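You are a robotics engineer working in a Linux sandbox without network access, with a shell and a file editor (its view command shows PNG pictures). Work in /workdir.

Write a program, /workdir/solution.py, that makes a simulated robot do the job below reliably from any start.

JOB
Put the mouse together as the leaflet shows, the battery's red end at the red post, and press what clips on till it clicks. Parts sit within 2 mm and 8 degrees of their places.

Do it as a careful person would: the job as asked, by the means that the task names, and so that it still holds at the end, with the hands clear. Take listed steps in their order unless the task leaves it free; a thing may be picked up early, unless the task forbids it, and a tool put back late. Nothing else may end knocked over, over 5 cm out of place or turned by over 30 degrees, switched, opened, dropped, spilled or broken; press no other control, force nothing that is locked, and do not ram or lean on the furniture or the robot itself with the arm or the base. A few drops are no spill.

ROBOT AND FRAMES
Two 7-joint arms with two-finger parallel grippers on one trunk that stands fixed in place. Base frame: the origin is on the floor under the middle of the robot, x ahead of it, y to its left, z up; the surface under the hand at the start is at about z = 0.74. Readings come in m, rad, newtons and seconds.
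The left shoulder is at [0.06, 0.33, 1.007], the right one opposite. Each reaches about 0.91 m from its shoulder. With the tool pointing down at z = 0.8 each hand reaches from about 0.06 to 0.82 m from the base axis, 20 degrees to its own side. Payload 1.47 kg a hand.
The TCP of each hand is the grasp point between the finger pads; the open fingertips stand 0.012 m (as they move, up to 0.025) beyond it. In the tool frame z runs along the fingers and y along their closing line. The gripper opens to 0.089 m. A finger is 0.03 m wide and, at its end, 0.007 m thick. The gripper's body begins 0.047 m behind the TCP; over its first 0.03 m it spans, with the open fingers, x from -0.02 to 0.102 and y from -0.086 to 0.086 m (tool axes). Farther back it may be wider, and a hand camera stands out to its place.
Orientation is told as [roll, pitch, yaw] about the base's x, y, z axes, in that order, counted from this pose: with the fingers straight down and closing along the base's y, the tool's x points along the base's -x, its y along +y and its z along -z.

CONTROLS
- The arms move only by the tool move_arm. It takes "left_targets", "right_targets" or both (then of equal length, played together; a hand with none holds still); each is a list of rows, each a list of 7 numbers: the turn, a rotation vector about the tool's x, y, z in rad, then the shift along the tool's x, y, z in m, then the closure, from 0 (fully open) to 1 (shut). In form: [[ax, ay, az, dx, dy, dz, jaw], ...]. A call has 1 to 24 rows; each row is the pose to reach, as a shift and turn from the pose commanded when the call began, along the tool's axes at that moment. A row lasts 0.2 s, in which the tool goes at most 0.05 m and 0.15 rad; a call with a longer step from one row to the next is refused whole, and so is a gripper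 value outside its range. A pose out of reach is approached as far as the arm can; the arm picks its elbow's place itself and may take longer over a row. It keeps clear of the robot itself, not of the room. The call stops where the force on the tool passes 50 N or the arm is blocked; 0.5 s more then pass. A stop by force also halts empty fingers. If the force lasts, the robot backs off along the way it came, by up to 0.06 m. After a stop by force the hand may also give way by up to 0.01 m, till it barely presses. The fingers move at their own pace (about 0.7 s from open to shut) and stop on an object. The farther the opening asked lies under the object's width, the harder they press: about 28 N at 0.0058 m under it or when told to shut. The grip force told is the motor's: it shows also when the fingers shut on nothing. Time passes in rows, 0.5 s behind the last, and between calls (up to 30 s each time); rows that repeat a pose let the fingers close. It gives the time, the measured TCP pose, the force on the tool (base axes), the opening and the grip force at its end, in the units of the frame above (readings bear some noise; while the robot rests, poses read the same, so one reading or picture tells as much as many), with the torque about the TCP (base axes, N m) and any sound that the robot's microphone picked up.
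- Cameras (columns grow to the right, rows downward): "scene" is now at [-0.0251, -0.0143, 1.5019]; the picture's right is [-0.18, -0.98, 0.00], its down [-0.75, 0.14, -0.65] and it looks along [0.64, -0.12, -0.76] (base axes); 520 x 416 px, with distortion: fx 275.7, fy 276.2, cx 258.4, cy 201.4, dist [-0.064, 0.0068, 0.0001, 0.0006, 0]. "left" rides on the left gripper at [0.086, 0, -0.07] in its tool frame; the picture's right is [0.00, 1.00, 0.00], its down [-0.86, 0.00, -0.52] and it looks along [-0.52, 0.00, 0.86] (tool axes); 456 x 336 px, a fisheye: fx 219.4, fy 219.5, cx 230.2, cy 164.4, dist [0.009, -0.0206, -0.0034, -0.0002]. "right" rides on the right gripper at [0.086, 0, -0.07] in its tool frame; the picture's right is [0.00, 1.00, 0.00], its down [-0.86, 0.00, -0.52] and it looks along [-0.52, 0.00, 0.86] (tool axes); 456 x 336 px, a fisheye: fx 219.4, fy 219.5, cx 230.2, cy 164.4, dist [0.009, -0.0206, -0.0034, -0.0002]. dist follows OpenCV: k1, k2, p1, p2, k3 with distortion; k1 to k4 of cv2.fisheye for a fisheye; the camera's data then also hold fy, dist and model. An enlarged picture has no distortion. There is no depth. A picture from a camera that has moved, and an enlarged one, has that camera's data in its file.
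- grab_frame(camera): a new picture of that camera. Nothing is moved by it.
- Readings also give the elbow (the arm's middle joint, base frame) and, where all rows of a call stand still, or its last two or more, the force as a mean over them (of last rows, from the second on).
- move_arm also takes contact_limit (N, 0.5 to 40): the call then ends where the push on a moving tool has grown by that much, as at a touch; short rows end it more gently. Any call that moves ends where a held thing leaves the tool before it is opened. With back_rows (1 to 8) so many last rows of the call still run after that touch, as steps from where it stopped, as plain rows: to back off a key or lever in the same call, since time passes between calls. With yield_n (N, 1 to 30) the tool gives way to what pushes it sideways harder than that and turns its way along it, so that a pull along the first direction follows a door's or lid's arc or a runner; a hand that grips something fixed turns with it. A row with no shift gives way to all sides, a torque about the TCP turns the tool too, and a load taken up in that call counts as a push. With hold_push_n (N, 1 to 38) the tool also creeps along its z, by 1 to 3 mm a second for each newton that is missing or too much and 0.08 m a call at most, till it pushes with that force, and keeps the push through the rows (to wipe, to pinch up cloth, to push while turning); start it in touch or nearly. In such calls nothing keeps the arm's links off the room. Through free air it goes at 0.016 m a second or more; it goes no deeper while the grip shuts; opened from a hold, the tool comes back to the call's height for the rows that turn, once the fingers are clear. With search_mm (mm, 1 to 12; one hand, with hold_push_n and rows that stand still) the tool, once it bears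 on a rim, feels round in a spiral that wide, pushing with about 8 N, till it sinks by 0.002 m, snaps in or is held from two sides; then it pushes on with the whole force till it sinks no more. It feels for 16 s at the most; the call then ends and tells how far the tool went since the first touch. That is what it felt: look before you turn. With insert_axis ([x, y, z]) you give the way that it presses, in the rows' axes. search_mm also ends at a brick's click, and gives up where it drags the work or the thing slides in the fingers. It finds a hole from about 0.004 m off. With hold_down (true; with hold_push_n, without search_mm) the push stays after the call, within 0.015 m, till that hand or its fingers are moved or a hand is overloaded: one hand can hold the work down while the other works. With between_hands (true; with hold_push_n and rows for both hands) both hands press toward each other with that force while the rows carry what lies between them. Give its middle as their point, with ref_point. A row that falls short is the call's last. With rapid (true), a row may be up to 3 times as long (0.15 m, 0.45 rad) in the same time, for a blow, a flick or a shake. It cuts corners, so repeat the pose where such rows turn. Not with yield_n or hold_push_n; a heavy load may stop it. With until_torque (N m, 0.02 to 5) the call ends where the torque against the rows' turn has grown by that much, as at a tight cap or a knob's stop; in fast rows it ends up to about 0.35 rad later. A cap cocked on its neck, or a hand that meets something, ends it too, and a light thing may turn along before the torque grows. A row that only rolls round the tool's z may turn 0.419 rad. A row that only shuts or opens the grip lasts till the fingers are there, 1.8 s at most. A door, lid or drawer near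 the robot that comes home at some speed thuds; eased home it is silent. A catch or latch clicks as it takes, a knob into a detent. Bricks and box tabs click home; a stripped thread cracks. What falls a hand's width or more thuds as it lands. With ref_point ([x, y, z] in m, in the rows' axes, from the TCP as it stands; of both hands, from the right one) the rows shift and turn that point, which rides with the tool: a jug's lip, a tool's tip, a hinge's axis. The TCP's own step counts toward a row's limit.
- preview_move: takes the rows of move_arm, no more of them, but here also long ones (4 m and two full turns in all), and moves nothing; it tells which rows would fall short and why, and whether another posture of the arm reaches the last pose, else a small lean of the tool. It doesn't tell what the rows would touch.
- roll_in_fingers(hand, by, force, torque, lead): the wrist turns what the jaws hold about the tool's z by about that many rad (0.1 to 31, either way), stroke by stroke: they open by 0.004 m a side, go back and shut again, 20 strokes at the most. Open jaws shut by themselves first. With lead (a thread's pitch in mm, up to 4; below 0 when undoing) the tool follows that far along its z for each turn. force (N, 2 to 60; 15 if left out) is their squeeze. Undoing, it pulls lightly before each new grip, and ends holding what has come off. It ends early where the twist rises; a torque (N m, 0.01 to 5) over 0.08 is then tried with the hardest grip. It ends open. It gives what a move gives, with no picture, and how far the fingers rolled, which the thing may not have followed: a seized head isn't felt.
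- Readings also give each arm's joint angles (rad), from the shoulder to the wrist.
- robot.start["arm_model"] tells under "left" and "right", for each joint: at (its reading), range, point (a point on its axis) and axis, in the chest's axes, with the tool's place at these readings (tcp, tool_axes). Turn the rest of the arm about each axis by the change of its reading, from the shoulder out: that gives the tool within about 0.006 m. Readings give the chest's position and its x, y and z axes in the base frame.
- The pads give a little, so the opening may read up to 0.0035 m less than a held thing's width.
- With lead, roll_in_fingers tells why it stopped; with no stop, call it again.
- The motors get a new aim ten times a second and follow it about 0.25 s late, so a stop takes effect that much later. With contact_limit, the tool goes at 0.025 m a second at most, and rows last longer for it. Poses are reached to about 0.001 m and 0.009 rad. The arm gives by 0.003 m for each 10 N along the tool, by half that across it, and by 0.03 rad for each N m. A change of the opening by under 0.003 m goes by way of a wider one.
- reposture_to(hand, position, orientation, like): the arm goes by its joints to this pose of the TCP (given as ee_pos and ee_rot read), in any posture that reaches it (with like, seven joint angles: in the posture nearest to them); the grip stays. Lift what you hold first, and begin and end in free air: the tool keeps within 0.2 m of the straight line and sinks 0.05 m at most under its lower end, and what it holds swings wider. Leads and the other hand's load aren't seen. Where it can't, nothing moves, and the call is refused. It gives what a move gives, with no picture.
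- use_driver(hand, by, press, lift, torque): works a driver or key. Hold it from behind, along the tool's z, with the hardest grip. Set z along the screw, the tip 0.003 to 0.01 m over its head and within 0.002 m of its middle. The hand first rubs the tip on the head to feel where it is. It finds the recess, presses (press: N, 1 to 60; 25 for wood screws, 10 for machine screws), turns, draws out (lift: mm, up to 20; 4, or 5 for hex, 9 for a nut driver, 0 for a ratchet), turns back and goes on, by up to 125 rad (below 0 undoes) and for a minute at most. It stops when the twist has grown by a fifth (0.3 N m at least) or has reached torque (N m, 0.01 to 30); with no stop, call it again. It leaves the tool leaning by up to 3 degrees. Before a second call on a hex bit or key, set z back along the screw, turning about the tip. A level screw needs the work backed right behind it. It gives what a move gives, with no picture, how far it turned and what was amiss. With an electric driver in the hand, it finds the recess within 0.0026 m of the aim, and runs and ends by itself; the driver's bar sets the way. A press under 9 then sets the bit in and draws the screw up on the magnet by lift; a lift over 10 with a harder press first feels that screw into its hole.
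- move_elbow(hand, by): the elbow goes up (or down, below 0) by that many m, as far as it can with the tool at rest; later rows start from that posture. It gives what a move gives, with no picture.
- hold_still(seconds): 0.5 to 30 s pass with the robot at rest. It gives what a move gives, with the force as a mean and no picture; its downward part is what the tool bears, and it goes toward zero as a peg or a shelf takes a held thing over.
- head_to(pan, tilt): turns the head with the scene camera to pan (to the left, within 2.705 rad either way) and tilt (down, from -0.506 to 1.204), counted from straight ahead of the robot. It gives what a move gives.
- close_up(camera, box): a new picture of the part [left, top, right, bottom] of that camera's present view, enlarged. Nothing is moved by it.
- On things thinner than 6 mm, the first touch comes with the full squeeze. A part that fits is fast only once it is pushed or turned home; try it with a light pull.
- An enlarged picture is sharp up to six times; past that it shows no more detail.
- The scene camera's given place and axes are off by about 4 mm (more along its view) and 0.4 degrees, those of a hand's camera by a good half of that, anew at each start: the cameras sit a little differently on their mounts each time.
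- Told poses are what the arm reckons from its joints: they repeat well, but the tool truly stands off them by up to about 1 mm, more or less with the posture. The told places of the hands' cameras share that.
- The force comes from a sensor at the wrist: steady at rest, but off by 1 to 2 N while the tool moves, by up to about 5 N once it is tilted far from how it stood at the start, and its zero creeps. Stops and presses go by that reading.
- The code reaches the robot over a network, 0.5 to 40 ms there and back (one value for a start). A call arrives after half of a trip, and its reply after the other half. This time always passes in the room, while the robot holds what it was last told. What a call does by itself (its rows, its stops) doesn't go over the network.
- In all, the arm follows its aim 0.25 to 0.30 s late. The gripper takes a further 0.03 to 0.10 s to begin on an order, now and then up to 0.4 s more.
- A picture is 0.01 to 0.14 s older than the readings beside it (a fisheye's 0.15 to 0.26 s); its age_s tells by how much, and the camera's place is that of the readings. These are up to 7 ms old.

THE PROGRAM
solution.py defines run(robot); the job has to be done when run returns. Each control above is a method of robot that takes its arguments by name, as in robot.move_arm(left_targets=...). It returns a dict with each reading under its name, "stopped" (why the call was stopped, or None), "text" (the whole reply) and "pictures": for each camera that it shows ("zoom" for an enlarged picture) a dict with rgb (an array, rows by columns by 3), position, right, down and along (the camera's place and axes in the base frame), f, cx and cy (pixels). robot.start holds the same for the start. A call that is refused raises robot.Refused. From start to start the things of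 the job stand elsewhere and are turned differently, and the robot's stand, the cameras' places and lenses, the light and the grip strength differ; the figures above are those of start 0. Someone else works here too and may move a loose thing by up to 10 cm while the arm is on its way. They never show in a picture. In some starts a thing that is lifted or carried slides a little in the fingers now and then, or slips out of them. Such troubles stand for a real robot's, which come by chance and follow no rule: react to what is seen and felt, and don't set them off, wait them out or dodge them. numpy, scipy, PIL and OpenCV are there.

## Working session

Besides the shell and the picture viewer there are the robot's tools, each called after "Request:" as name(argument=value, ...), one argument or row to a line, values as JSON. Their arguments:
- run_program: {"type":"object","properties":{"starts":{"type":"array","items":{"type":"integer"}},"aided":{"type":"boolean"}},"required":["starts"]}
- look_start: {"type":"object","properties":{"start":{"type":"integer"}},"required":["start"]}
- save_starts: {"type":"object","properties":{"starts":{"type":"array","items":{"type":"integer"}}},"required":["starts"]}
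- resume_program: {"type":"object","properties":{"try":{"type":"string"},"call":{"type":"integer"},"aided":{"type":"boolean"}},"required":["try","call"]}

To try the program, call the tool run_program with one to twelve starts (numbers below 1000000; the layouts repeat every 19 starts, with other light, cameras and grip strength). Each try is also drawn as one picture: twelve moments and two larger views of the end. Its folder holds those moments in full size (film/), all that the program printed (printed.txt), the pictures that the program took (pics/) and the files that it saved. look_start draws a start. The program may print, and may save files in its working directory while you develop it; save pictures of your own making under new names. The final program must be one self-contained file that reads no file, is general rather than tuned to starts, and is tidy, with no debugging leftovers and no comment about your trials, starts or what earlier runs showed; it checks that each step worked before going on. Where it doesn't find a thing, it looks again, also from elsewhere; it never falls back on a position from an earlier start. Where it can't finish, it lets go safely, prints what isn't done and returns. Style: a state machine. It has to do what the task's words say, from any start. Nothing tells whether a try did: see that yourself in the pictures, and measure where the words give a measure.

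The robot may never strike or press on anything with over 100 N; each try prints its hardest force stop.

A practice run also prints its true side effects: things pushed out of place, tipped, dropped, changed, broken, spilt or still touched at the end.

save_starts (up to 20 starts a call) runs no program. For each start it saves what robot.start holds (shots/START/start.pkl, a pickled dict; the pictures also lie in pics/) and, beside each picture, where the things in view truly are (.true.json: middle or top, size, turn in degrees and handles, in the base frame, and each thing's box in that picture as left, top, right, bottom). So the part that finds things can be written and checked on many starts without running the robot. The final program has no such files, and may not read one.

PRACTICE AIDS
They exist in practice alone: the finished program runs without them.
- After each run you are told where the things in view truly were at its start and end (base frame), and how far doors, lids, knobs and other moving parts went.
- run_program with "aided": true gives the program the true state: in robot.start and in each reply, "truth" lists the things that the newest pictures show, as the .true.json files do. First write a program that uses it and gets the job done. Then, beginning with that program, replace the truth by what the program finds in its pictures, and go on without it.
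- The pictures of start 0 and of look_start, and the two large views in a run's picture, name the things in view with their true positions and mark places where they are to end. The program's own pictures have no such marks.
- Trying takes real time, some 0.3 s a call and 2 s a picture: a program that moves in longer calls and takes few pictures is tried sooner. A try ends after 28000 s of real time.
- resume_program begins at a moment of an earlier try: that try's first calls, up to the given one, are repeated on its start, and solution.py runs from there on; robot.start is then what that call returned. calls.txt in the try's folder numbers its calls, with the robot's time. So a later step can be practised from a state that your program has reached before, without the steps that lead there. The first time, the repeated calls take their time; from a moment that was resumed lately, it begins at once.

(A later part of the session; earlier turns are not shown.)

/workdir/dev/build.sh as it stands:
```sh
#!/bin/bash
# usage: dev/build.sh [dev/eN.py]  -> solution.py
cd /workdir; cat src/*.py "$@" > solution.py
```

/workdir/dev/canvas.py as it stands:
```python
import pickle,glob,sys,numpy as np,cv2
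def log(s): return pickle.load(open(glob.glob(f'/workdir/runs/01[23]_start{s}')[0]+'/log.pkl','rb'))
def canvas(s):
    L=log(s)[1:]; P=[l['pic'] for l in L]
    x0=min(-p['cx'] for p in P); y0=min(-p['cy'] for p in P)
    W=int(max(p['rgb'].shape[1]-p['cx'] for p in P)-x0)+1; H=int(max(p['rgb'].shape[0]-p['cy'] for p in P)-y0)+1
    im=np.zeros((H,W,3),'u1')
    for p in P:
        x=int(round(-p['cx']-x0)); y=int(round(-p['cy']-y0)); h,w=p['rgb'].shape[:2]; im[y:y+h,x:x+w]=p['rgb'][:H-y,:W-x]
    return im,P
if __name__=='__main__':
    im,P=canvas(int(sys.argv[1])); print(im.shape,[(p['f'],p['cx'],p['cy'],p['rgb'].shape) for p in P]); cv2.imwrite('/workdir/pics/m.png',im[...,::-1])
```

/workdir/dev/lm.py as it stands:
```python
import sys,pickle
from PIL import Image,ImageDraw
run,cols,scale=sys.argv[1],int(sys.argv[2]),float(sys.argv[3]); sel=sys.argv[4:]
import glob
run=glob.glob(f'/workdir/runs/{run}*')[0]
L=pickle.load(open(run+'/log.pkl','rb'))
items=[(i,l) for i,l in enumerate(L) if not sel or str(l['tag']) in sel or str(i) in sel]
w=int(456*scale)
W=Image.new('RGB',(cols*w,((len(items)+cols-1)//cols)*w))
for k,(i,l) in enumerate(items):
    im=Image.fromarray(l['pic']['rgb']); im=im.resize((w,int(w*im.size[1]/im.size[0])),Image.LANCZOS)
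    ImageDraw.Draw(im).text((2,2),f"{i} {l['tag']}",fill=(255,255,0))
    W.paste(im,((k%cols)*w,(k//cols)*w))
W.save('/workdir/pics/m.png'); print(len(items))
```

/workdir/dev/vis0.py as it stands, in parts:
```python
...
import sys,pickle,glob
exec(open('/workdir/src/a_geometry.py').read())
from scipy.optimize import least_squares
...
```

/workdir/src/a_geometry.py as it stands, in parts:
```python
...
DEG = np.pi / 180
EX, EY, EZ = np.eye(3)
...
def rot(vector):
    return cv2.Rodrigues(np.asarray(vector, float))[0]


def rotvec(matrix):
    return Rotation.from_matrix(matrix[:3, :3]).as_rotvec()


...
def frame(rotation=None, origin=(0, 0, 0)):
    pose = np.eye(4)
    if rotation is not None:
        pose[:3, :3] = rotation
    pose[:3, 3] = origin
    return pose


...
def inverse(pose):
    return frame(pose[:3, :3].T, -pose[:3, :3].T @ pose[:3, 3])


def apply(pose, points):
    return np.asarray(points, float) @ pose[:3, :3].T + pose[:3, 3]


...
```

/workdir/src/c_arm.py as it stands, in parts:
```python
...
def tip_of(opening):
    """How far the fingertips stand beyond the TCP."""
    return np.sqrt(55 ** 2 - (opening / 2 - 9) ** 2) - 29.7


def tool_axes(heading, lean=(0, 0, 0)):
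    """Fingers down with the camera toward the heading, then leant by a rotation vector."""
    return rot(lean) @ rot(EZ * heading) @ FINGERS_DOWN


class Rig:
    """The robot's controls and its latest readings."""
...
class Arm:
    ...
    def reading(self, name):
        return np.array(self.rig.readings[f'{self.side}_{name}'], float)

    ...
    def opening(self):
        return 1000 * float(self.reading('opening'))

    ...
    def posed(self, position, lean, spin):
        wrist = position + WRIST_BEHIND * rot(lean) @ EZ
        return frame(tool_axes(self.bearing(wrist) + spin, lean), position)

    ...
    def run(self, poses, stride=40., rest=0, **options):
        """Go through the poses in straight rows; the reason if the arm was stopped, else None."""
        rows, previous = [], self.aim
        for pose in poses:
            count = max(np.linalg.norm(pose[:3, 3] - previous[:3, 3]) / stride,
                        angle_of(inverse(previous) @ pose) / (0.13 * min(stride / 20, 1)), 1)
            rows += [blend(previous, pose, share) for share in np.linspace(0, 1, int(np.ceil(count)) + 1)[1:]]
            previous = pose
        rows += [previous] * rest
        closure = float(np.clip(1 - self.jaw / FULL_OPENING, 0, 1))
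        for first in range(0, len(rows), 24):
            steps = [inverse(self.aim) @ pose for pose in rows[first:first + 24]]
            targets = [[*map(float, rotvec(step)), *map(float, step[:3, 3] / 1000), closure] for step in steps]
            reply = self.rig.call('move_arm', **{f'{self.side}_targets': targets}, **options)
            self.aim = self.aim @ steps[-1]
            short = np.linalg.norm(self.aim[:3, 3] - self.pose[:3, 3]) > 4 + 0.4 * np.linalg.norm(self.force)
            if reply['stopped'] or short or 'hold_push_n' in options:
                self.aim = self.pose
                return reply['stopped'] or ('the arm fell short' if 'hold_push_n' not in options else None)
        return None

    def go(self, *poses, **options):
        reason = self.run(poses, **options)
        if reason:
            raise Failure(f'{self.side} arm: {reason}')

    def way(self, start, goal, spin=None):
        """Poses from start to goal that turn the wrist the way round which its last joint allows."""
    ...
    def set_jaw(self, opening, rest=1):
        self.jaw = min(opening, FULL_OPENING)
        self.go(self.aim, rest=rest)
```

Request:
run_program(
  starts=[0],
  aided=true,
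)

```text
start 0: the program ran to its end; ended at 194 s after 64 calls; force stops 0; side effects: none; picture: runs/014_start0/film.png
truly, at the start (base frame, m): blue receiver middle [0.618, 0.169, 0.759], turned -79.0 degrees; brass weight middle [0.776, 0.12, 0.759], turned 107.0 degrees; brass weight middle [0.683, 0.186, 0.759], turned 17.0 degrees; yellow lens middle [0.464, -0.149, 0.747], turned -3.0 degrees; mouse circuit board middle [0.572, 0.032, 0.767], turned -90.0 degrees; grey scroll wheel middle [0.732, -0.223, 0.764], turned -90.0 degrees; mouse battery middle [0.735, 0.197, 0.758], turned -128.0 degrees; white speed button middle [0.677, -0.262, 0.763], turned 165.0 degrees; pink button cover middle [0.553, -0.232, 0.761], turned 109.0 degrees; grey button cover middle [0.583, -0.065, 0.761], turned 161.0 degrees; pink palm shell middle [0.565, -0.339, 0.768], turned -156.0 degrees; blue t-shirt middle [0.569, 0.364, 0.773], its own corners (two of the hem, then the upper outer ends) [[0.689, 0.327, 0.746], [0.576, 0.426, 0.746], [0.557, 0.4, 0.745], [0.613, 0.289, 0.745]], the middle of its top edge [0.505, 0.388, 0.749], 20% lying open; green t-shirt middle [0.57, -0.572, 0.773], its own corners (two of the hem, then the upper outer ends) [[0.689, -0.609, 0.746], [0.577, -0.51, 0.746], [0.557, -0.536, 0.745], [0.613, -0.647, 0.745]], the middle of its top edge [0.505, -0.548, 0.749], 20% lying open; cream basket middle [0.582, 0.37, 0.77], turned -90.0 degrees; green project board middle [0.637, -0.098, 0.753], turned -90.0 degrees; yellow basket middle [0.582, -0.566, 0.77], turned -90.0 degrees
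truly, at the end (base frame, m): blue receiver middle [0.618, 0.169, 0.759], turned -79.0 degrees; brass weight middle [0.776, 0.12, 0.759], turned 107.0 degrees; brass weight middle [0.683, 0.186, 0.759], turned 17.0 degrees; yellow lens middle [0.464, -0.149, 0.747], turned -3.0 degrees; mouse circuit board middle [0.572, 0.032, 0.767], turned -90.0 degrees; grey scroll wheel middle [0.732, -0.223, 0.764], turned -90.0 degrees; mouse battery middle [0.735, 0.197, 0.758], turned -128.0 degrees; red microswitch middle [0.802, -0.06, 0.745], turned 180.0 degrees; red microswitch middle [0.683, 0.06, 0.756], turned -160.0 degrees; white speed button middle [0.677, -0.262, 0.763], turned 165.0 degrees; pink button cover middle [0.553, -0.232, 0.761], turned 109.0 degrees; grey button cover middle [0.583, -0.065, 0.761], turned 161.0 degrees; pink palm shell middle [0.565, -0.339, 0.768], turned -156.0 degrees; black mouse base middle [0.667, -0.098, 0.761], turned -90.0 degrees; green project board middle [0.637, -0.098, 0.753], turned -90.0 degrees; blue t-shirt middle [0.569, 0.364, 0.773], its own corners (two of the hem, then the upper outer ends) [[0.689, 0.327, 0.746], [0.576, 0.426, 0.746], [0.557, 0.4, 0.745], [0.613, 0.289, 0.745]], the middle of its top edge [0.505, 0.388, 0.749], 20% lying open
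16, -3.491]
chest position: [-0.0001, -0.0001, 1.0069]
chest axes: [[1.0, 0.0, 0.0], [0.0, 1.0, 0.0], [0.0, 0.0, 1.0]]
head pan, tilt: [-0.183, 0.864]
['stopped', 'text', 'clock', 'left_ee_pos', 'left_ee_rot', 'left_ft_force', 'left_torque', 'left_opening', 'left_finger_force', 'left_joint angles', 'left_elbow', 'right_ee_pos', 'right_ee_rot', 'right_ft_force', 'right_torque', 'right_opening', 'right_finger_force', 'right_joint angles', 'right_elbow', 'chest position', 'chest axes', 'head pan, tilt', 'truth', 'pictures', 'arm_model', "left joints allow a turn about the tool's z of", "right joints allow a turn about the tool's z of", 'left_mean force', 'right_mean force', 'stopped in row 17 (right hand)', 'stopped in row 24 (right hand)', 'stopped in row 2 (right hand)']
jaw 10 9.9 60.4
jaw 20 20.1 61.9
jaw 24 23.900000000000002 63.2
jaw 50 49.9 64.9
jaw 46 45.900000000000006 66.2
jaw 44.5 45.0 67.6
0 60 None [ 0.46  0.19 -0.25  2.13 -2.46  0.26  2.62] [ 1.42  0.85 -1.42  2.37 -0.58 -0.63  1.28] [-0.2  0.3 -0.1]
0 40 None [ 0.48  0.18 -0.32  2.22 -0.77  0.09 -2.21] [ 0.13  0.18  0.04  2.19 -0.96  0.14 -2.06] [0.  0.4 0.4]
45 60 None [-0.25  0.21  0.36  2.16  1.77  0.54 -2.25] [-0.17  0.21  0.29  2.16  1.78  0.55 -2.24] [-0.1  0.   0.3]
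45 40 None [-0.1   0.2   0.28  2.11  0.95  0.41  1.7 ] [ 0.3   0.2  -0.14  2.09  1.05  0.47  1.66] [ 0.  -0.2  0.2]
90 60 None [-0.36  0.57  0.3   1.66  0.94  1.26 -2.12] [-0.43  0.59  0.41  1.66  0.89  1.22 -2.09] [ 0.  -0.3  0. ]
90 40 None [-0.19  0.46  0.22  1.67  0.68  1.12  1.24] [ 0.06  0.46 -0.08  1.65  0.8   1.19  1.18] [ 0.3  0.2 -0.2]
135 60 no ik -30.0 2.39
135 40 None [-0.05  1.    0.14  0.72  0.41  1.9   0.88] [0.   0.99 0.02 0.73 0.49 1.91 0.85] [ 0.1 -0.2 -0.1]
180 60 no ik -125.0 2.98
180 40 no ik -62.0 -0.17
-45 60 None [ 0.82  0.37 -0.35  1.96 -1.23  0.93  2.14] [ 0.92  0.4  -0.47  1.96 -1.19  0.91  2.12] [-0.1  0.2  0.1]
-45 40 None [ 0.64  0.32 -0.26  1.91 -0.81  0.82 -1.41] [ 0.36  0.32  0.05  1.89 -0.91  0.89 -1.36] [ 0.   0.  -0.3]
-90 60 None [ 0.67  0.91 -0.22  1.06 -0.71  1.75  2.14] [ 0.85  0.98 -0.57  1.06 -0.47  1.67  2.03] [ 0.1  0.2 -0.5]
-90 40 None [ 0.57  0.71 -0.16  1.24 -0.52  1.53 -1.03] [ 0.46  0.71  0.01  1.22 -0.61  1.57 -0.98] [-0.2 -0.1 -0.2]
-135 60 no ik -96.0 -2.72
-135 40 no ik -41.0 0.45
[ 0.27  0.45 -0.07  1.54  0.02  1.15  0.21] [ 0.22  0.45 -0.    1.54 -0.    1.15  0.23] [[-3.05  3.05]
 [-2.02  2.06]
 [-3.05  3.05]
 [-0.05  3.16]
 [-3.05  3.05]
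 [-1.66  3.11]
 [-3.05  3.05]]
```

```bash
cd /workdir && head -40 runs/014_start0/printed.txt
```

```text
[-0.18 -0.55 -0.03  2.45 -0.01  1.24 -0.58] [-0.22 -0.55  0.    2.45  0.    1.24 -0.6 ]
[-0.21 -0.55 -0.01  2.45 -0.01  1.24 -0.59] [-0.22 -0.55  0.    2.45 -0.    1.24 -0.6 ]
probe 0 0 stopped in row 17 (right hand): the force on the tool changed by as much as was asked; the commanded pose now lies on the row's line, as far along as the tool got [ 0.   -0.5  12.84] [ 0.1 -0.1  0.6] 0.0
probe 0 12 stopped in row 24 (right hand): the force on the tool changed by as much as was asked; the commanded pose now lies on the row's line, as far along as the tool got [ -0.7  -11.7    5.04] [ 0.  -0.1  0.3] 0.0
probe 0 14 stopped in row 2 (right hand): the force on the tool changed by as much as was asked; the commanded pose now lies on the row's line, as far along as the tool got [  0.5  -14.8    4.04] [-0.5 -0.2  0.7] 0.0
probe 0 18 None [ -0.2  -17.2    0.94] [0.1 0.2 0.1] 0.0
probe 12 12 None [ 11.9  -11.4    0.94] [ 0.2 -0.2  0. ] 0.0
clock: 57.7
left_ee_pos: [0.37, 0.3994, 0.9999]
left_ee_rot: [0.002, 0.003, 2.765]
left_ft_force: [0.0, 0.3, -0.2]
left_torque: [-0.04, 0.02, -0.01]
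left_opening: 0.0887
left_finger_force: 0.0
left_joint angles: [-0.182, -0.546, -0.035, 2.449, -0.014, 1.239, -0.583]
left_elbow: [-0.046, 0.312, 1.285]
right_ee_pos: [0.7232, -0.3036, 0.7985]
right_ee_rot: [0.002, 0.0, 3.135]
right_ft_force: [0.1, 0.4, -0.1]
right_torque: [-0.07, 0.01, 0.01]
right_opening: 0.0
right_finger_force: 22.7
right_joint angles: [0.0, 0.857, 0.061, 1.267, -0.056, 1.019, 0.075]
right_elbow: [0.3161, -0.327, 1.1588]
right joints allow a turn about the tool's z of: [3.316, -3.491]
chest position: [-0.0001, -0.0001, 1.0069]
chest axes: [[1.0, 0.0, 0.0], [0.0, 1.0, 0.0], [0.0, 0.0, 1.0]]
head pan, tilt: [-0.183, 0.864]
['stopped', 'text', 'clock', 'left_ee_pos', 'left_ee_rot', 'left_ft_force', 'left_torque', 'left_opening', 'left_finger_force', 'left_joint angles', 'left_elbow', 'right_ee_pos', 'right_ee_rot', 'right_ft_force', 'right_torque', 'right_opening', 'right_finger_force', 'right_joint angles', 'right_elbow', 'chest position', 'chest axes', 'head pan, tilt', 'truth', 'pictures', 'arm_model', "left joints allow a turn about the tool's z of", "right joints allow a turn about the tool's z of", 'left_mean force', 'right_mean force', 'stopped in row 17 (right hand)', 'stopped in row 24 (right hand)', 'stopped in row 2 (right hand)']
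jaw 10 9.9 60.4
jaw 20 20.1 61.9
jaw 24 23.900000000000002 63.2
jaw 50 49.9 64.9
jaw 46 45.900000000000006 66.2
jaw 44.5 45.0 67.6
0 60 None [ 0.46  0.19 -0.25  2.13 -2.46  0.26  2.62] [ 1.42  0.85 -1.42  2.37 -0.58 -0.63  1.28] [-0.2  0.3 -0.1]
0 40 None [ 0.48  0.18 -0.32  2.22 -0.77  0.09 -2.21] [ 0.13  0.18  0.04  2.19 -0.96  0.14 -2.06] [0.  0.4 0.4]
45 60 None [-0.25  0.21  0.36  2.16  1.77  0.54 -2.25] [-0.17  0.21  0.29  2.16  1.78  0.55 -2.24] [-0.1  0.   0.3]
45 40 None [-0.1   0.2   0.28  2.11  0.95  0.41  1.7 ] [ 0.3   0.2  -0.14  2.09  1.05  0.47  1.66] [ 0.  -0.2  0.2]
90 60 None [-0.36  0.57  0.3   1.66  0.94  1.26 -2.12] [-0.43  0.59  0.41  1.66  0.89  1.22 -2.09] [ 0.  -0.3  0. ]
```

```bash
cd /workdir
cat > dev/e12.py <<'EOF'

def run(robot):
    rig=Rig(robot); L,R=rig.arms; np.set_printoptions(suppress=True,precision=2,linewidth=150)
    for a in rig.arms:
        goal=a.posed(np.array([370,a.sign*400,1000.]),np.zeros(3),-a.sign*0.6)
        a.go(*a.way(a.aim,goal,a.spin))
    a=R; a.jaw=0; spot=np.array([640,-200,751.6]); t=tip_of(0)
    for lam in (0,25,45,-25):
        A=tool_axes(-.8,np.cross([np.cos(.8),-np.sin(.8),0],EZ)*lam*DEG); corner=np.array([-16*np.sign(lam),0,t])
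        P=lambda h:frame(A,spot+[0,0,h]-A@corner)
        a.go(*a.way(a.aim,P(60),a.spin)); a.go(P(5),rest=3)
        s=a.run([P(-4)],stride=0.5,contact_limit=2.); print('mat',lam,bool(s),apply(a.pose,corner)-spot,a.force)
        a.go(P(60))
    B=frame(rot(EZ*-89.91*DEG),(666.25,-97.42,751.65)); t=tip_of(22)
    a.jaw=28
    def P(edge,h): return B@frame(tool_axes(0),(edge+16,0,h+t))
    a.go(*a.way(a.aim,P(62,50),a.spin))
    for edge,h in [(62,x) for x in (3.4,3,2.6,2.2,1.8,1.4)]+[(x,0.6) for x in (68.5,68,67.5,67,66.5,66,65.5)]:
        a.go(P(edge+1.5,h+2)); a.go(P(edge,h),rest=3); q=inverse(B)@a.pose; a.set_jaw(15,3)
        print('grip edge %.2f tip %.2f'%(q[0,3]-16,q[2,3]-t),a.opening,a.reading('finger_force'),a.force,round((inverse(B)@a.pose)[2,3]-t,2)); a.set_jaw(28,2)
    a.go(P(70,60))
EOF
dev/build.sh dev/e12.py
```

```text
(no output)
```

Request:
run_program(
  starts=[0],
  aided=true,
)

```text
start 0: the program crashed; ended at 99 s after 57 calls; force stops 0; side effects: none; picture: runs/015_start0/film.png
truly, at the start (base frame, m): blue receiver middle [0.618, 0.169, 0.759], turned -79.0 degrees; brass weight middle [0.776, 0.12, 0.759], turned 107.0 degrees; brass weight middle [0.683, 0.186, 0.759], turned 17.0 degrees; yellow lens middle [0.464, -0.149, 0.747], turned -3.0 degrees; mouse circuit board middle [0.572, 0.032, 0.767], turned -90.0 degrees; grey scroll wheel middle [0.732, -0.223, 0.764], turned -90.0 degrees; mouse battery middle [0.735, 0.197, 0.758], turned -128.0 degrees; white speed button middle [0.677, -0.262, 0.763], turned 165.0 degrees; pink button cover middle [0.553, -0.232, 0.761], turned 109.0 degrees; grey button cover middle [0.583, -0.065, 0.761], turned 161.0 degrees; pink palm shell middle [0.565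, -0.339, 0.768], turned -156.0 degrees; blue t-shirt middle [0.569, 0.364, 0.773], its own corners (two of the hem, then the upper outer ends) [[0.689, 0.327, 0.746], [0.576, 0.426, 0.746], [0.557, 0.4, 0.745], [0.613, 0.289, 0.745]], the middle of its top edge [0.505, 0.388, 0.749], 20% lying open; green t-shirt middle [0.57, -0.572, 0.773], its own corners (two of the hem, then the upper outer ends) [[0.689, -0.609, 0.746], [0.577, -0.51, 0.746], [0.557, -0.536, 0.745], [0.613, -0.647, 0.745]], the middle of its top edge [0.505, -0.548, 0.749], 20% lying open; cream basket middle [0.582, 0.37, 0.77], turned -90.0 degrees; green project board middle [0.637, -0.098, 0.753], turned -90.0 degrees; yellow basket middle [0.582, -0.566, 0.77], turned -90.0 degrees
truly, at the end (base frame, m): blue receiver middle [0.618, 0.169, 0.759], turned -79.0 degrees; brass weight middle [0.683, 0.186, 0.759], turned 17.0 degrees; yellow lens middle [0.464, -0.149, 0.747], turned -3.0 degrees; mouse circuit board middle [0.572, 0.032, 0.767], turned -90.0 degrees; grey scroll wheel middle [0.732, -0.223, 0.764], turned -90.0 degrees; mouse battery middle [0.735, 0.197, 0.758], turned -128.0 degrees; red microswitch middle [0.802, -0.06, 0.745], turned 180.0 degrees; white speed button middle [0.677, -0.262, 0.763], turned 165.0 degrees; pink button cover middle [0.553, -0.231, 0.761], turned 109.0 degrees; grey button cover middle [0.583, -0.065, 0.761], turned 161.0 degrees; pink palm shell middle [0.565, -0.339, 0.768], turned -156.0 degrees; black mouse base middle [0.667, -0.098, 0.761], turned -90.0 degrees; green project board middle [0.637, -0.098, 0.753], turned -90.0 degrees; mouse leaflet middle [0.932, -0.098, 0.873], turned -90.0 degrees; blue t-shirt middle [0.569, 0.364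, 0.773], its own corners (two of the hem, then the upper outer ends) [[0.689, 0.327, 0.746], [0.576, 0.426, 0.746], [0.557, 0.4, 0.745], [0.613, 0.289, 0.745]], the middle of its top edge [0.505, 0.388, 0.749], 20% lying open; cream basket middle [0.582, 0.37, 0.77], turned -90.0 degrees
mat 0 True [ 0.33  0.26 -0.56] [-0.1  0.   0.3]
mat 25 True [-0.67 -0.32 -1.2 ] [0.  0.1 0.7]
mat 45 True [-0.06  0.15 -1.94] [-0.1  0.   0.2]
mat -25 True [ 0.17  0.21 -1.03] [0.  0.  0.2]
grip edge 61.88 tip 3.59 14.9 0.0 [ 0.3  0.  -0.1] 3.59
grip edge 61.98 tip 2.99 14.9 0.1 [-0.3 -0.2  0.7] 3.19
grip edge 62.28 tip 2.49 15.2 0.2 [0.3 0.  0.9] 2.99
grip edge 62.68 tip 1.99 13.299999999999999 0.1 [-0.3 -0.4  2.6] 3.09
grip edge 62.08 tip 1.29 15.2 0.0 [-0.2 -0.1  3. ] 3.09
grip edge 61.88 tip 1.29 15.2 0.1 [-0.5 -0.2  3. ] 3.19
grip edge 68.98 tip 0.69 15.2 0.1 [ 0.  -0.3  0.2] 0.69
grip edge 67.88 tip 0.79 15.2 0.1 [-0.3 -0.4  0.1] 0.79
grip edge 67.28 tip 0.09 15.2 0.0 [-0.1 -0.7 -0.3] -0.01
Traceback (most recent call last):
  File "solution.py", line 404, in run
    a.go(P(edge+1.5,h+2)); a.go(P(edge,h),rest=3); q=inverse(B)@a.pose; a.set_jaw(15,3)
    ~~~~^^^^^^^^^^^^^^^^^
  File "solution.py", line 368, in go
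    raise Failure(f'{self.side} arm: {reason}')
<run_path>.Failure: right arm: the arm fell short
```

```bash
cd /workdir && python3 dev/lm.py 010 4 0.8 9 10 13 16 19 20 23 26 | tail -1
```

```text
8
```

View /workdir/pics/m.png

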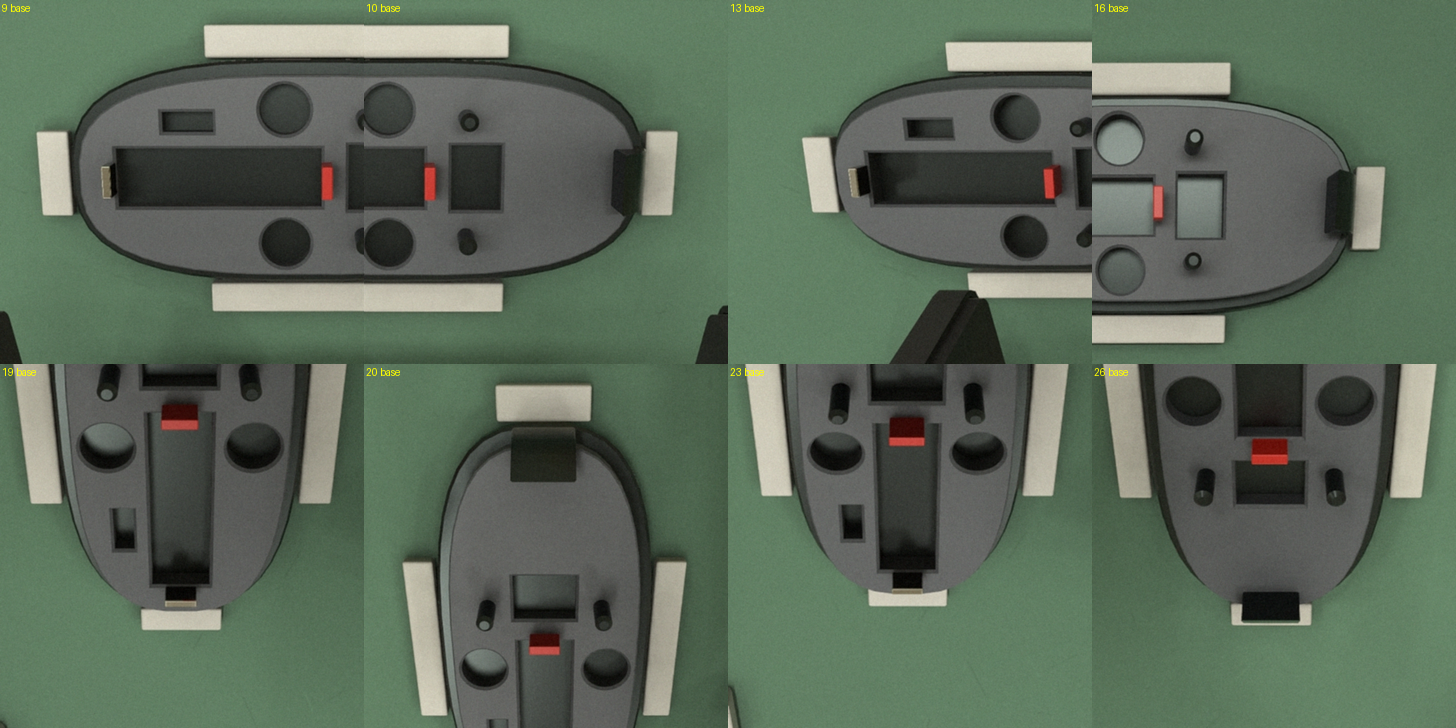

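```bash
cd /workdir && tail -8 runs/015_start0/calls.txt | cut -c1-400; ls runs/015_start0/film | head -20
```

```text
50 90.5 s move_arm
51 92.0 s move_arm
52 93.3 s move_arm
53 94.1 s move_arm
54 95.4 s move_arm
55 96.9 s move_arm
56 98.2 s move_arm
57 99.1 s move_arm
00_0s.png
01_14s.png
02_20s.png
03_31s.png
04_39s.png
05_53s.png
06_58s.png
07_70s.png
08_76s.png
09_87s.png
10_93s.png
11_99s.png
```

View /workdir/runs/015_start0/film.png

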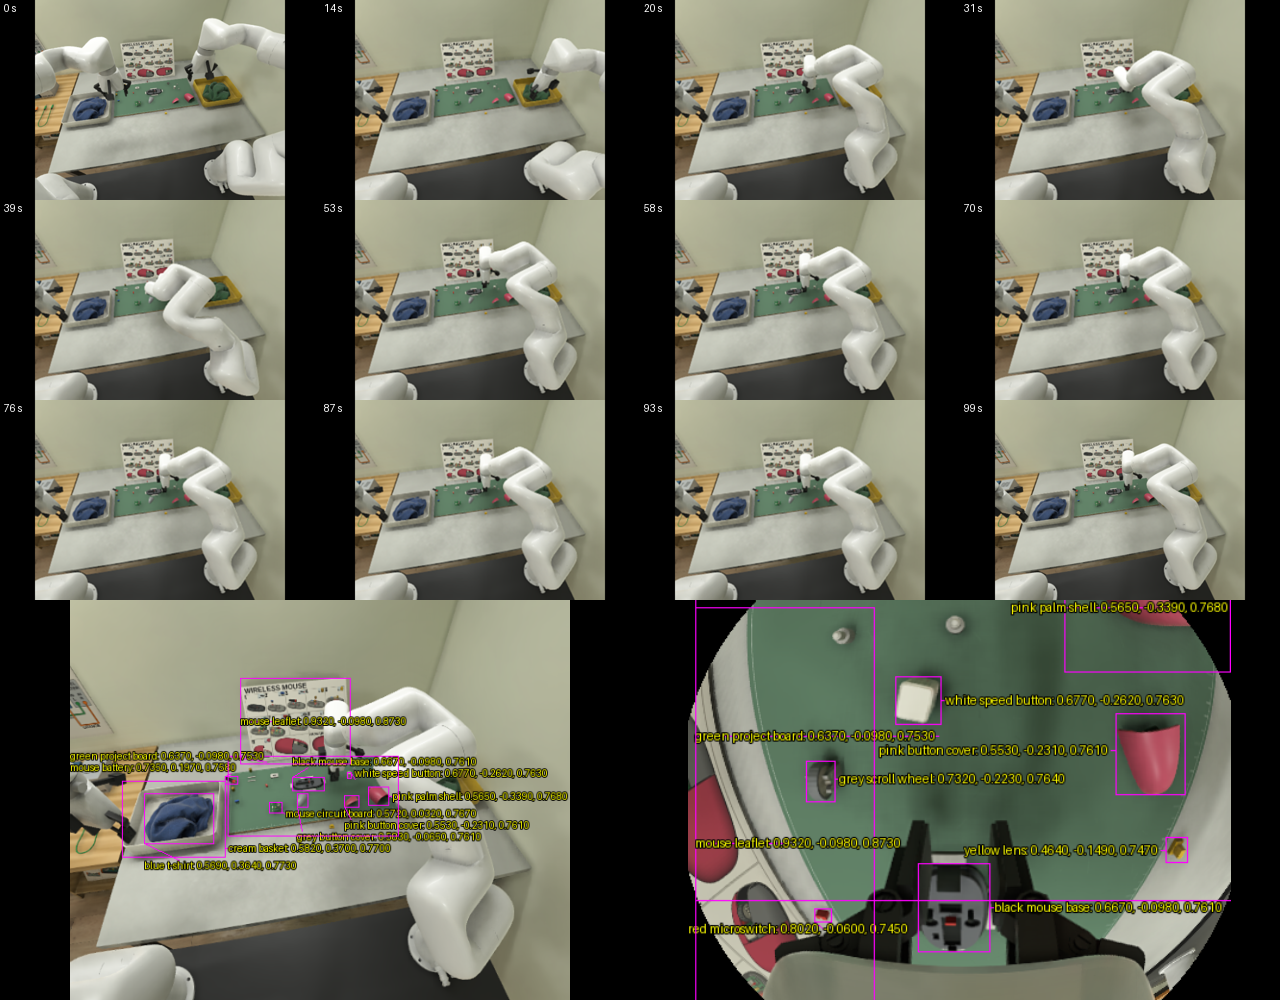

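```bash
cd /workdir && python3 - <<'EOF'
s=open('src/c_arm.py').read()
s=s.replace("""            steps = [inverse(self.aim) @ pose for pose in rows[first:first + 24]]
""","""            batch = rows[first:first + 24]
            steps = [inverse(self.aim) @ pose for pose in batch]
""").replace("self.aim = self.aim @ steps[-1]","self.aim = frame(rot(rotvec(batch[-1])), batch[-1][:3, 3])")
open('src/c_arm.py','w').write(s)
EOF
cat > dev/e12.py <<'EOF'

def run(robot):
    rig=Rig(robot); L,R=rig.arms; np.set_printoptions(suppress=True,precision=2,linewidth=150)
    park=lambda a:a.go(*a.way(a.aim,a.posed(np.array([370,a.sign*400,1000.]),np.zeros(3),-a.sign*0.6),a.spin))
    park(R); a=L; a.jaw=0
    B=frame(rot(EZ*-89.91*DEG),(666.25,-97.42,751.3)); t=tip_of(18)
    def P(h): return B@frame(tool_axes(0),(-125,70,h+t))
    a.go(*a.way(a.aim,P(50),a.spin)); a.go(P(9),rest=2); a.run([P(2)],stride=.5,contact_limit=2.)
    top=(inverse(B)@a.pose)[2,3]-tip_of(0); print('holder top',top); a.go(P(12)); a.set_jaw(26)
    for o in (1,1.5,2,2.5,3,3.5,4):
        a.go(P(top+2)); a.go(P(top-o),rest=3); q=inverse(B)@a.pose; a.set_jaw(11,3)
        print('overlap %.2f'%(top-q[2,3]+t),a.opening,a.reading('finger_force'),a.force,round((inverse(B)@a.pose)[2,3]-q[2,3],2)); a.set_jaw(26,2)
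    a.go(P(70)); park(L); a=R; a.jaw=16; t=tip_of(8)
    def P(x,h): return B@frame(tool_axes(0),(194.8+x,45.1,h+t))
    a.go(*a.way(a.aim,P(0,60),a.spin))
    for x in (0,12,13,14,15,16,17,18):
        a.go(P(x,3)); a.go(P(x,1),rest=3); q=inverse(B)@a.pose; a.set_jaw(0,3)
        print('offset %.2f tip %.2f'%(q[0,3]-194.8,q[2,3]-t),a.opening,a.reading('finger_force'),a.force,((inverse(B)@a.pose)-q)[:3,3]); a.set_jaw(16,2)
    a.go(P(0,60))
EOF
dev/build.sh dev/e12.py
```

```text
(no output)
```

Request:
run_program(
  starts=[0],
  aided=true,
)

```text
start 0: the program crashed; ended at 8 s after 2 calls; force stops 0; side effects: none; picture: runs/016_start0/film.png
truly, at the start (base frame, m): blue receiver middle [0.618, 0.169, 0.759], turned -79.0 degrees; brass weight middle [0.776, 0.12, 0.759], turned 107.0 degrees; brass weight middle [0.683, 0.186, 0.759], turned 17.0 degrees; yellow lens middle [0.464, -0.149, 0.747], turned -3.0 degrees; mouse circuit board middle [0.572, 0.032, 0.767], turned -90.0 degrees; grey scroll wheel middle [0.732, -0.223, 0.764], turned -90.0 degrees; mouse battery middle [0.735, 0.197, 0.758], turned -128.0 degrees; white speed button middle [0.677, -0.262, 0.763], turned 165.0 degrees; pink button cover middle [0.553, -0.232, 0.761], turned 109.0 degrees; grey button cover middle [0.583, -0.065, 0.761], turned 161.0 degrees; pink palm shell middle [0.565, -0.339, 0.768], turned -156.0 degrees; blue t-shirt middle [0.569, 0.364, 0.773], its own corners (two of the hem, then the upper outer ends) [[0.689, 0.327, 0.746], [0.576, 0.426, 0.746], [0.557, 0.4, 0.745], [0.613, 0.289, 0.745]], the middle of its top edge [0.505, 0.388, 0.749], 20% lying open; green t-shirt middle [0.57, -0.572, 0.773], its own corners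 (two of the hem, then the upper outer ends) [[0.689, -0.609, 0.746], [0.577, -0.51, 0.746], [0.557, -0.536, 0.745], [0.613, -0.647, 0.745]], the middle of its top edge [0.505, -0.548, 0.749], 20% lying open; cream basket middle [0.582, 0.37, 0.77], turned -90.0 degrees; green project board middle [0.637, -0.098, 0.753], turned -90.0 degrees; yellow basket middle [0.582, -0.566, 0.77], turned -90.0 degrees
truly, at the end (base frame, m): blue receiver middle [0.618, 0.169, 0.759], turned -79.0 degrees; brass weight middle [0.683, 0.186, 0.759], turned 17.0 degrees; yellow lens middle [0.464, -0.149, 0.747], turned -3.0 degrees; mouse circuit board middle [0.572, 0.032, 0.767], turned -90.0 degrees; grey scroll wheel middle [0.732, -0.223, 0.764], turned -90.0 degrees; mouse battery middle [0.735, 0.197, 0.758], turned -128.0 degrees; white speed button middle [0.677, -0.262, 0.763], turned 165.0 degrees; pink button cover middle [0.553, -0.232, 0.761], turned 109.0 degrees; grey button cover middle [0.583, -0.065, 0.761], turned 161.0 degrees; pink palm shell middle [0.565, -0.339, 0.768], turned -156.0 degrees; black mouse base middle [0.667, -0.098, 0.761], turned -90.0 degrees; green project board middle [0.637, -0.098, 0.753], turned -90.0 degrees; mouse leaflet middle [0.932, -0.098, 0.873], turned -90.0 degrees; green t-shirt middle [0.57, -0.572, 0.773], its own corners (two of the hem, then the upper outer ends) [[0.689, -0.609, 0.746], [0.577, -0.51, 0.746], [0.557, -0.536, 0.745], [0.613, -0.647, 0.745]], the middle of its top edge [0.505, -0.548, 0.749], 20% lying open; yellow basket middle [0.582, -0.566, 0.77], turned -90.0 degrees; blue t-shirt middle [0.569, 0.364, 0.773], its own corners (two of the hem, then the upper outer ends) [[0.689, 0.327, 0.746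], [0.576, 0.426, 0.746], [0.557, 0.4, 0.745], [0.613, 0.289, 0.745]], the middle of its top edge [0.505, 0.388, 0.749], 20% lying open
Traceback (most recent call last):
  File "solution.py", line 394, in run
    a.go(*a.way(a.aim,P(50),a.spin)); a.go(P(9),rest=2); a.run([P(2)],stride=.5,contact_limit=2.)
    ~~~~^^^^^^^^^^^^^^^^^^^^^^^^^^^^
  File "solution.py", line 369, in go
    raise Failure(f'{self.side} arm: {reason}')
<run_path>.Failure: left arm: the arm fell short
```

```bash
cd /workdir && cat > dev/e12.py <<'EOF'

def run(robot):
    rig=Rig(robot); L,R=rig.arms; np.set_printoptions(suppress=True,precision=2,linewidth=150)
    park=lambda a:a.go(*a.way(a.aim,a.posed(np.array([370,a.sign*400,1000.]),np.zeros(3),-a.sign*0.6),a.spin))
    park(L); a=R; a.jaw=0; t=tip_of(8)
    B=frame(rot(EZ*-89.91*DEG),(666.25,-97.42,751.3))
    def P(x,h): return B@frame(tool_axes(0),(194.8+x,45.1,h+t))
    a.go(*a.way(a.aim,P(0,60),a.spin)); a.go(P(0,17),rest=2); a.run([P(0,9)],stride=.5,contact_limit=2.)
    print('pin top',(inverse(B)@a.pose)[2,3]-tip_of(0)); a.go(P(0,17)); a.set_jaw(16)
    for x,h in [(0,h) for h in (12.5,12,11.5,11,10.5,10,9,6,5.5,5,4.5,4,3.5,3,1)]+[(x,1) for x in (12,13,14,15,16,17,18)]:
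        a.go(P(x,h+2)); a.go(P(x,h),rest=3); q=inverse(B)@a.pose; a.set_jaw(0,3)
        print('offset %.2f tip %.2f'%(q[0,3]-194.8,q[2,3]-t),a.opening.__round__(1),a.reading('finger_force'),a.force,((inverse(B)@a.pose)-q)[:3,3]); a.set_jaw(16,2)
    a.go(P(0,60))
EOF
dev/build.sh dev/e12.py
```

```text
(no output)
```

Request:
run_program(
  starts=[0],
  aided=true,
)

```text
start 0: the program ran to its end; ended at 136 s after 97 calls; force stops 0; side effects: none; picture: runs/017_start0/film.png
truly, at the start (base frame, m): blue receiver middle [0.618, 0.169, 0.759], turned -79.0 degrees; brass weight middle [0.776, 0.12, 0.759], turned 107.0 degrees; brass weight middle [0.683, 0.186, 0.759], turned 17.0 degrees; yellow lens middle [0.464, -0.149, 0.747], turned -3.0 degrees; mouse circuit board middle [0.572, 0.032, 0.767], turned -90.0 degrees; grey scroll wheel middle [0.732, -0.223, 0.764], turned -90.0 degrees; mouse battery middle [0.735, 0.197, 0.758], turned -128.0 degrees; white speed button middle [0.677, -0.262, 0.763], turned 165.0 degrees; pink button cover middle [0.553, -0.232, 0.761], turned 109.0 degrees; grey button cover middle [0.583, -0.065, 0.761], turned 161.0 degrees; pink palm shell middle [0.565, -0.339, 0.768], turned -156.0 degrees; blue t-shirt middle [0.569, 0.364, 0.773], its own corners (two of the hem, then the upper outer ends) [[0.689, 0.327, 0.746], [0.576, 0.426, 0.746], [0.557, 0.4, 0.745], [0.613, 0.289, 0.745]], the middle of its top edge [0.505, 0.388, 0.749], 20% lying open; green t-shirt middle [0.57, -0.572, 0.773], its own corners (two of the hem, then the upper outer ends) [[0.689, -0.609, 0.746], [0.577, -0.51, 0.746], [0.557, -0.536, 0.745], [0.613, -0.647, 0.745]], the middle of its top edge [0.505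, -0.548, 0.749], 20% lying open; cream basket middle [0.582, 0.37, 0.77], turned -90.0 degrees; green project board middle [0.637, -0.098, 0.753], turned -90.0 degrees; yellow basket middle [0.582, -0.566, 0.77], turned -90.0 degrees
truly, at the end (base frame, m): blue receiver middle [0.618, 0.169, 0.759], turned -79.0 degrees; brass weight middle [0.683, 0.186, 0.759], turned 16.0 degrees; yellow lens middle [0.464, -0.149, 0.747], turned -3.0 degrees; mouse circuit board middle [0.572, 0.032, 0.767], turned -90.0 degrees; grey scroll wheel middle [0.732, -0.223, 0.764], turned -90.0 degrees; mouse battery middle [0.735, 0.197, 0.758], turned -128.0 degrees; white speed button middle [0.677, -0.262, 0.763], turned 165.0 degrees; pink button cover middle [0.552, -0.232, 0.761], turned 109.0 degrees; grey button cover middle [0.582, -0.065, 0.761], turned 161.0 degrees; pink palm shell middle [0.565, -0.339, 0.768], turned -156.0 degrees; black mouse base middle [0.667, -0.098, 0.761], turned -90.0 degrees; green project board middle [0.637, -0.098, 0.753], turned -90.0 degrees; mouse leaflet middle [0.932, -0.098, 0.873], turned -90.0 degrees; blue t-shirt middle [0.569, 0.364, 0.773], its own corners (two of the hem, then the upper outer ends) [[0.689, 0.327, 0.746], [0.576, 0.426, 0.746], [0.557, 0.4, 0.745], [0.613, 0.289, 0.745]], the middle of its top edge [0.505, 0.388, 0.749], 20% lying open; yellow basket middle [0.582, -0.566, 0.77], turned -90.0 degrees; green t-shirt middle [0.57, -0.572, 0.773], its own corners (two of the hem, then the upper outer ends) [[0.689, -0.609, 0.746], [0.577, -0.51, 0.746], [0.557, -0.536, 0.745], [0.613, -0.647, 0.745]], the middle of its top edge [0.505, -0.548, 0.749], 20% lying open
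pin top 12.6413601349979
offset 0.15 tip 12.03 0.0 22.5 [-0.1 -0.3  0.1] [-0.1  0.   0.1]
offset 0.05 tip 11.73 0.0 23.0 [-0.1  0.1  0.6] [-0.1  0.   0.2]
offset 0.25 tip 11.03 0.0 22.6 [-1.   0.4  1.8] [-0.4 -0.3  1. ]
offset -0.15 tip 11.13 0.0 22.3 [ 0.3 -0.3  2. ] [0.2 0.2 0.9]
offset 0.15 tip 10.33 3.1 25.5 [ 0.2 -0.1  0.2] [0.  0.1 0. ]
offset -0.05 tip 10.23 3.1 26.0 [0.1 0.2 0.2] [0. 0. 0.]
offset 0.15 tip 8.93 4.0 26.6 [-0.8  0.1 -0.1] [-0.  -0.1  0. ]
offset 0.25 tip 5.93 4.0 26.4 [-0.1 -0.3  1.3] [0.  0.  0.4]
offset 0.25 tip 5.33 4.0 26.1 [-1.4 -0.4  2.6] [ 0.1 -0.2  1. ]
offset 0.25 tip 4.63 4.0 26.3 [-1.7 -0.1  2.6] [0.4 0.3 1.5]
offset -0.55 tip 4.03 7.7 27.3 [-1.7 -1.6  0. ] [ 0.9 -0.2 -0.2]
offset -0.05 tip 4.23 7.7 27.9 [-1.4 -0.1  0.2] [-0.  -0.2  0. ]
offset -0.05 tip 3.13 7.7 27.7 [ 0.1 -0.2  0.2] [0.  0.  0.1]
offset 0.15 tip 3.43 7.7 28.1 [ 0.1 -0.1  0.3] [ 0.   0.  -0.4]
offset 0.25 tip 0.93 7.7 27.4 [ 0.  -0.3  0.3] [0.  0.1 0.1]
offset 11.55 tip 0.93 7.7 27.2 [-0.8  0.2  0.2] [-0.  -0.1  0. ]
offset 12.85 tip 0.73 7.7 27.9 [-0.1 -0.2 -0.1] [0. 0. 0.]
offset 14.15 tip 0.83 7.7 28.3 [ 0.9 -0.1 -0.2] [0.  0.1 0. ]
offset 15.15 tip 0.83 7.7 27.8 [-2.4 -0.2  0.2] [-0.  -0.5  0. ]
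offset 16.15 tip 0.33 7.7 28.0 [-1.6 -0.2  0.3] [-0.  -0.3  0. ]
offset 17.05 tip 0.83 7.1 27.8 [-0.9 -0.2  0. ] [-0.  -0.1  0. ]
offset 18.45 tip 0.53 0.0 22.1 [-0.9 -2.6  0. ] [ 1.3 -0.3  0.4]
```

```bash
cd /workdir
cp src/a_geometry.py dev/geom_old.py; sed -i "s#src/a_geometry.py#dev/geom_old.py#" dev/vis0.py
python3 - <<'EOF'
exec(open('/workdir/dev/canvas.py').read().split("if __name__")[0])
np.set_printoptions(suppress=True,precision=2,linewidth=200)
im,P=canvas(9); im=cv2.GaussianBlur(im.astype('f4'),(0,0),.8)
def mat(im):
    r,g,b=im.reshape(-1,3).T; m=(g>1.12*r)&(g>1.12*b)&(g>60); return np.median(im.reshape(-1,3)[m],0)
m=mat(im[250:500,450:860]); print(m); im*=np.array([90,125,95])/m
for n,(x,y) in dict(mat=(600,450),mat2=(1100,420),table=(700,620),table2=(300,120),tshadow=(500,560),wood=(700,540),pink=(790,385),pinkhi=(780,388),pinkside=(790,432),pinkcov=(810,530),grey=(1075,510),grey2=(1100,535),white=(1093,190),white2=(1090,212),lens=(960,425),lens2=(960,435),brass=(612,362),brass2=(612,350),brass3=(543,556),brass4=(543,570),red=(815,270),red2=(815,282),red3=(285,166),blue=(803,186),blue2=(803,192),plug=(803,203),bat=(210,280),batred=(235,283),pcb=(462,408),wheel=(868,206),plate=(745,295),sole=(700,332),block=(690,343)).items():
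    c=im[y,x]; l=np.log(c+8); print(n.ljust(9),c.round(),np.array([l[0]-l[1],l[2]-l[1],np.log(c.max()+8)-np.log(133)]))
for s in range(19):
    L=log(s); out=[]
    for k in (1,2,3,4,5,6):
        i=L[k]['pic']['rgb'].astype('f4'); out.append(mat(i)[1])
    i=L[5]['pic']['rgb'].astype('f4'); m=mat(i); print(s,m,np.array(out),(np.median(i[-80:].reshape(-1,3),0)*np.array([90,125,95])/m).round())
EOF
```

```text
[ 94.9  122.8   92.32]
mat       [ 91. 127.  97.] [-0.31 -0.25  0.01]
mat2      [ 84. 115.  86.] [-0.29 -0.27 -0.08]
table     [174. 185. 164.] [-0.06 -0.11  0.37]
table2    [168. 180. 160.] [-0.06 -0.11  0.35]
tshadow   [153. 163. 146.] [-0.06 -0.1   0.25]
wood      [50. 51. 42.] [-0.03 -0.16 -0.81]
pink      [202. 104. 116.] [0.63 0.1  0.46]
pinkhi    [203. 104. 117.] [0.64 0.11 0.46]
pinkside  [88. 40. 42.] [ 0.7   0.05 -0.33]
pinkcov   [186.  84.  98.] [0.74 0.14 0.38]
grey      [118. 127. 117.] [-0.07 -0.07  0.01]
grey2     [114. 122. 112.] [-0.07 -0.08 -0.02]
white     [208. 219. 191.] [-0.05 -0.13  0.53]
white2    [103. 112.  89.] [-0.07 -0.21 -0.1 ]
lens      [216. 190.  43.] [ 0.13 -1.35  0.52]
lens2     [86. 74.  9.] [ 0.13 -1.6  -0.35]
brass     [61. 70. 15.] [-0.12 -1.2  -0.53]
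brass2    [180. 153.  52.] [ 0.16 -0.99  0.34]
brass3    [242. 238. 119.] [ 0.02 -0.66  0.63]
brass4    [114.  94.  32.] [ 0.18 -0.95 -0.08]
red       [226. 189. 170.] [ 0.17 -0.1   0.56]
red2      [86. 26. 16.] [ 1.03 -0.36 -0.34]
red3      [130.  45.  35.] [ 0.96 -0.2   0.03]
blue      [ 50.  91. 158.] [-0.54  0.51  0.22]
blue2     [ 54.  93. 156.] [-0.49  0.49  0.21]
plug      [61. 88. 61.] [-0.32 -0.33 -0.33]
bat       [29. 30. 23.] [-0.02 -0.19 -1.26]
batred    [134.  38.  28.] [ 1.13 -0.25  0.07]
pcb       [ 57. 120.  68.] [-0.68 -0.52 -0.04]
wheel     [119. 128. 119.] [-0.07 -0.07  0.02]
plate     [ 92. 100.  95.] [-0.07 -0.05 -0.21]
sole      [21. 25. 21.] [-0.12 -0.12 -1.4 ]
block     [198. 209. 186.] [-0.05 -0.11  0.49]
0 [ 99. 125.  95.] [131. 125. 114. 130. 125. 113.] [176. 186. 166.]
1 [121. 155. 119.] [148. 149. 145. 161. 155. 145.] [170. 182. 161.]
2 [100. 123.  93.] [128. 123. 113. 129. 123. 115.] [171. 184. 164.]
3 [103. 131.  98.] [134. 129. 123. 138. 131. 123.] [174. 185. 166.]
4 [105. 135. 108.] [136. 135. 126. 136. 135. 126.] [170. 181. 161.]
5 [ 94. 122.  95.] [118. 117. 114. 127. 122. 116.] [177. 189. 169.]
6 [ 86. 121.  97.] [125. 122. 112. 124. 121. 108.] [177. 184. 165.]
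7 [100. 129.  96.] [135. 130. 122. 134. 129. 122.] [177. 187. 168.]
8 [109. 133. 101.] [138. 135. 125. 137. 133. 124.] [173. 185. 166.]
9 [ 94. 122.  91.] [126. 121. 115. 129. 122. 114.] [175. 185. 167.]
10 [105. 140. 114.] [145. 141. 132. 145. 140. 130.] [174. 185. 162.]
11 [ 99. 130. 100.] [132. 128. 121. 137. 130. 121.] [175. 187. 166.]
12 [ 92. 117.  87.] [122. 117. 109. 122. 117. 107.] [173. 183. 164.]
13 [102. 130. 103.] [135. 131. 120. 134. 130. 121.] [176. 186. 166.]
14 [ 92. 123.  98.] [129. 124. 115. 129. 123. 114.] [175. 184. 163.]
15 [ 81. 103.  76.] [110. 106.  96. 109. 103.  96.] [177. 188. 169.]
16 [ 90. 119.  92.] [118. 121. 108. 117. 119. 108.] [177. 188. 168.]
17 [ 94. 118.  88.] [122. 120. 110. 121. 118. 110.] [175. 188. 167.]
18 [ 86. 117.  94.] [122. 120. 109. 121. 117. 106.] [176. 186. 164.]
```

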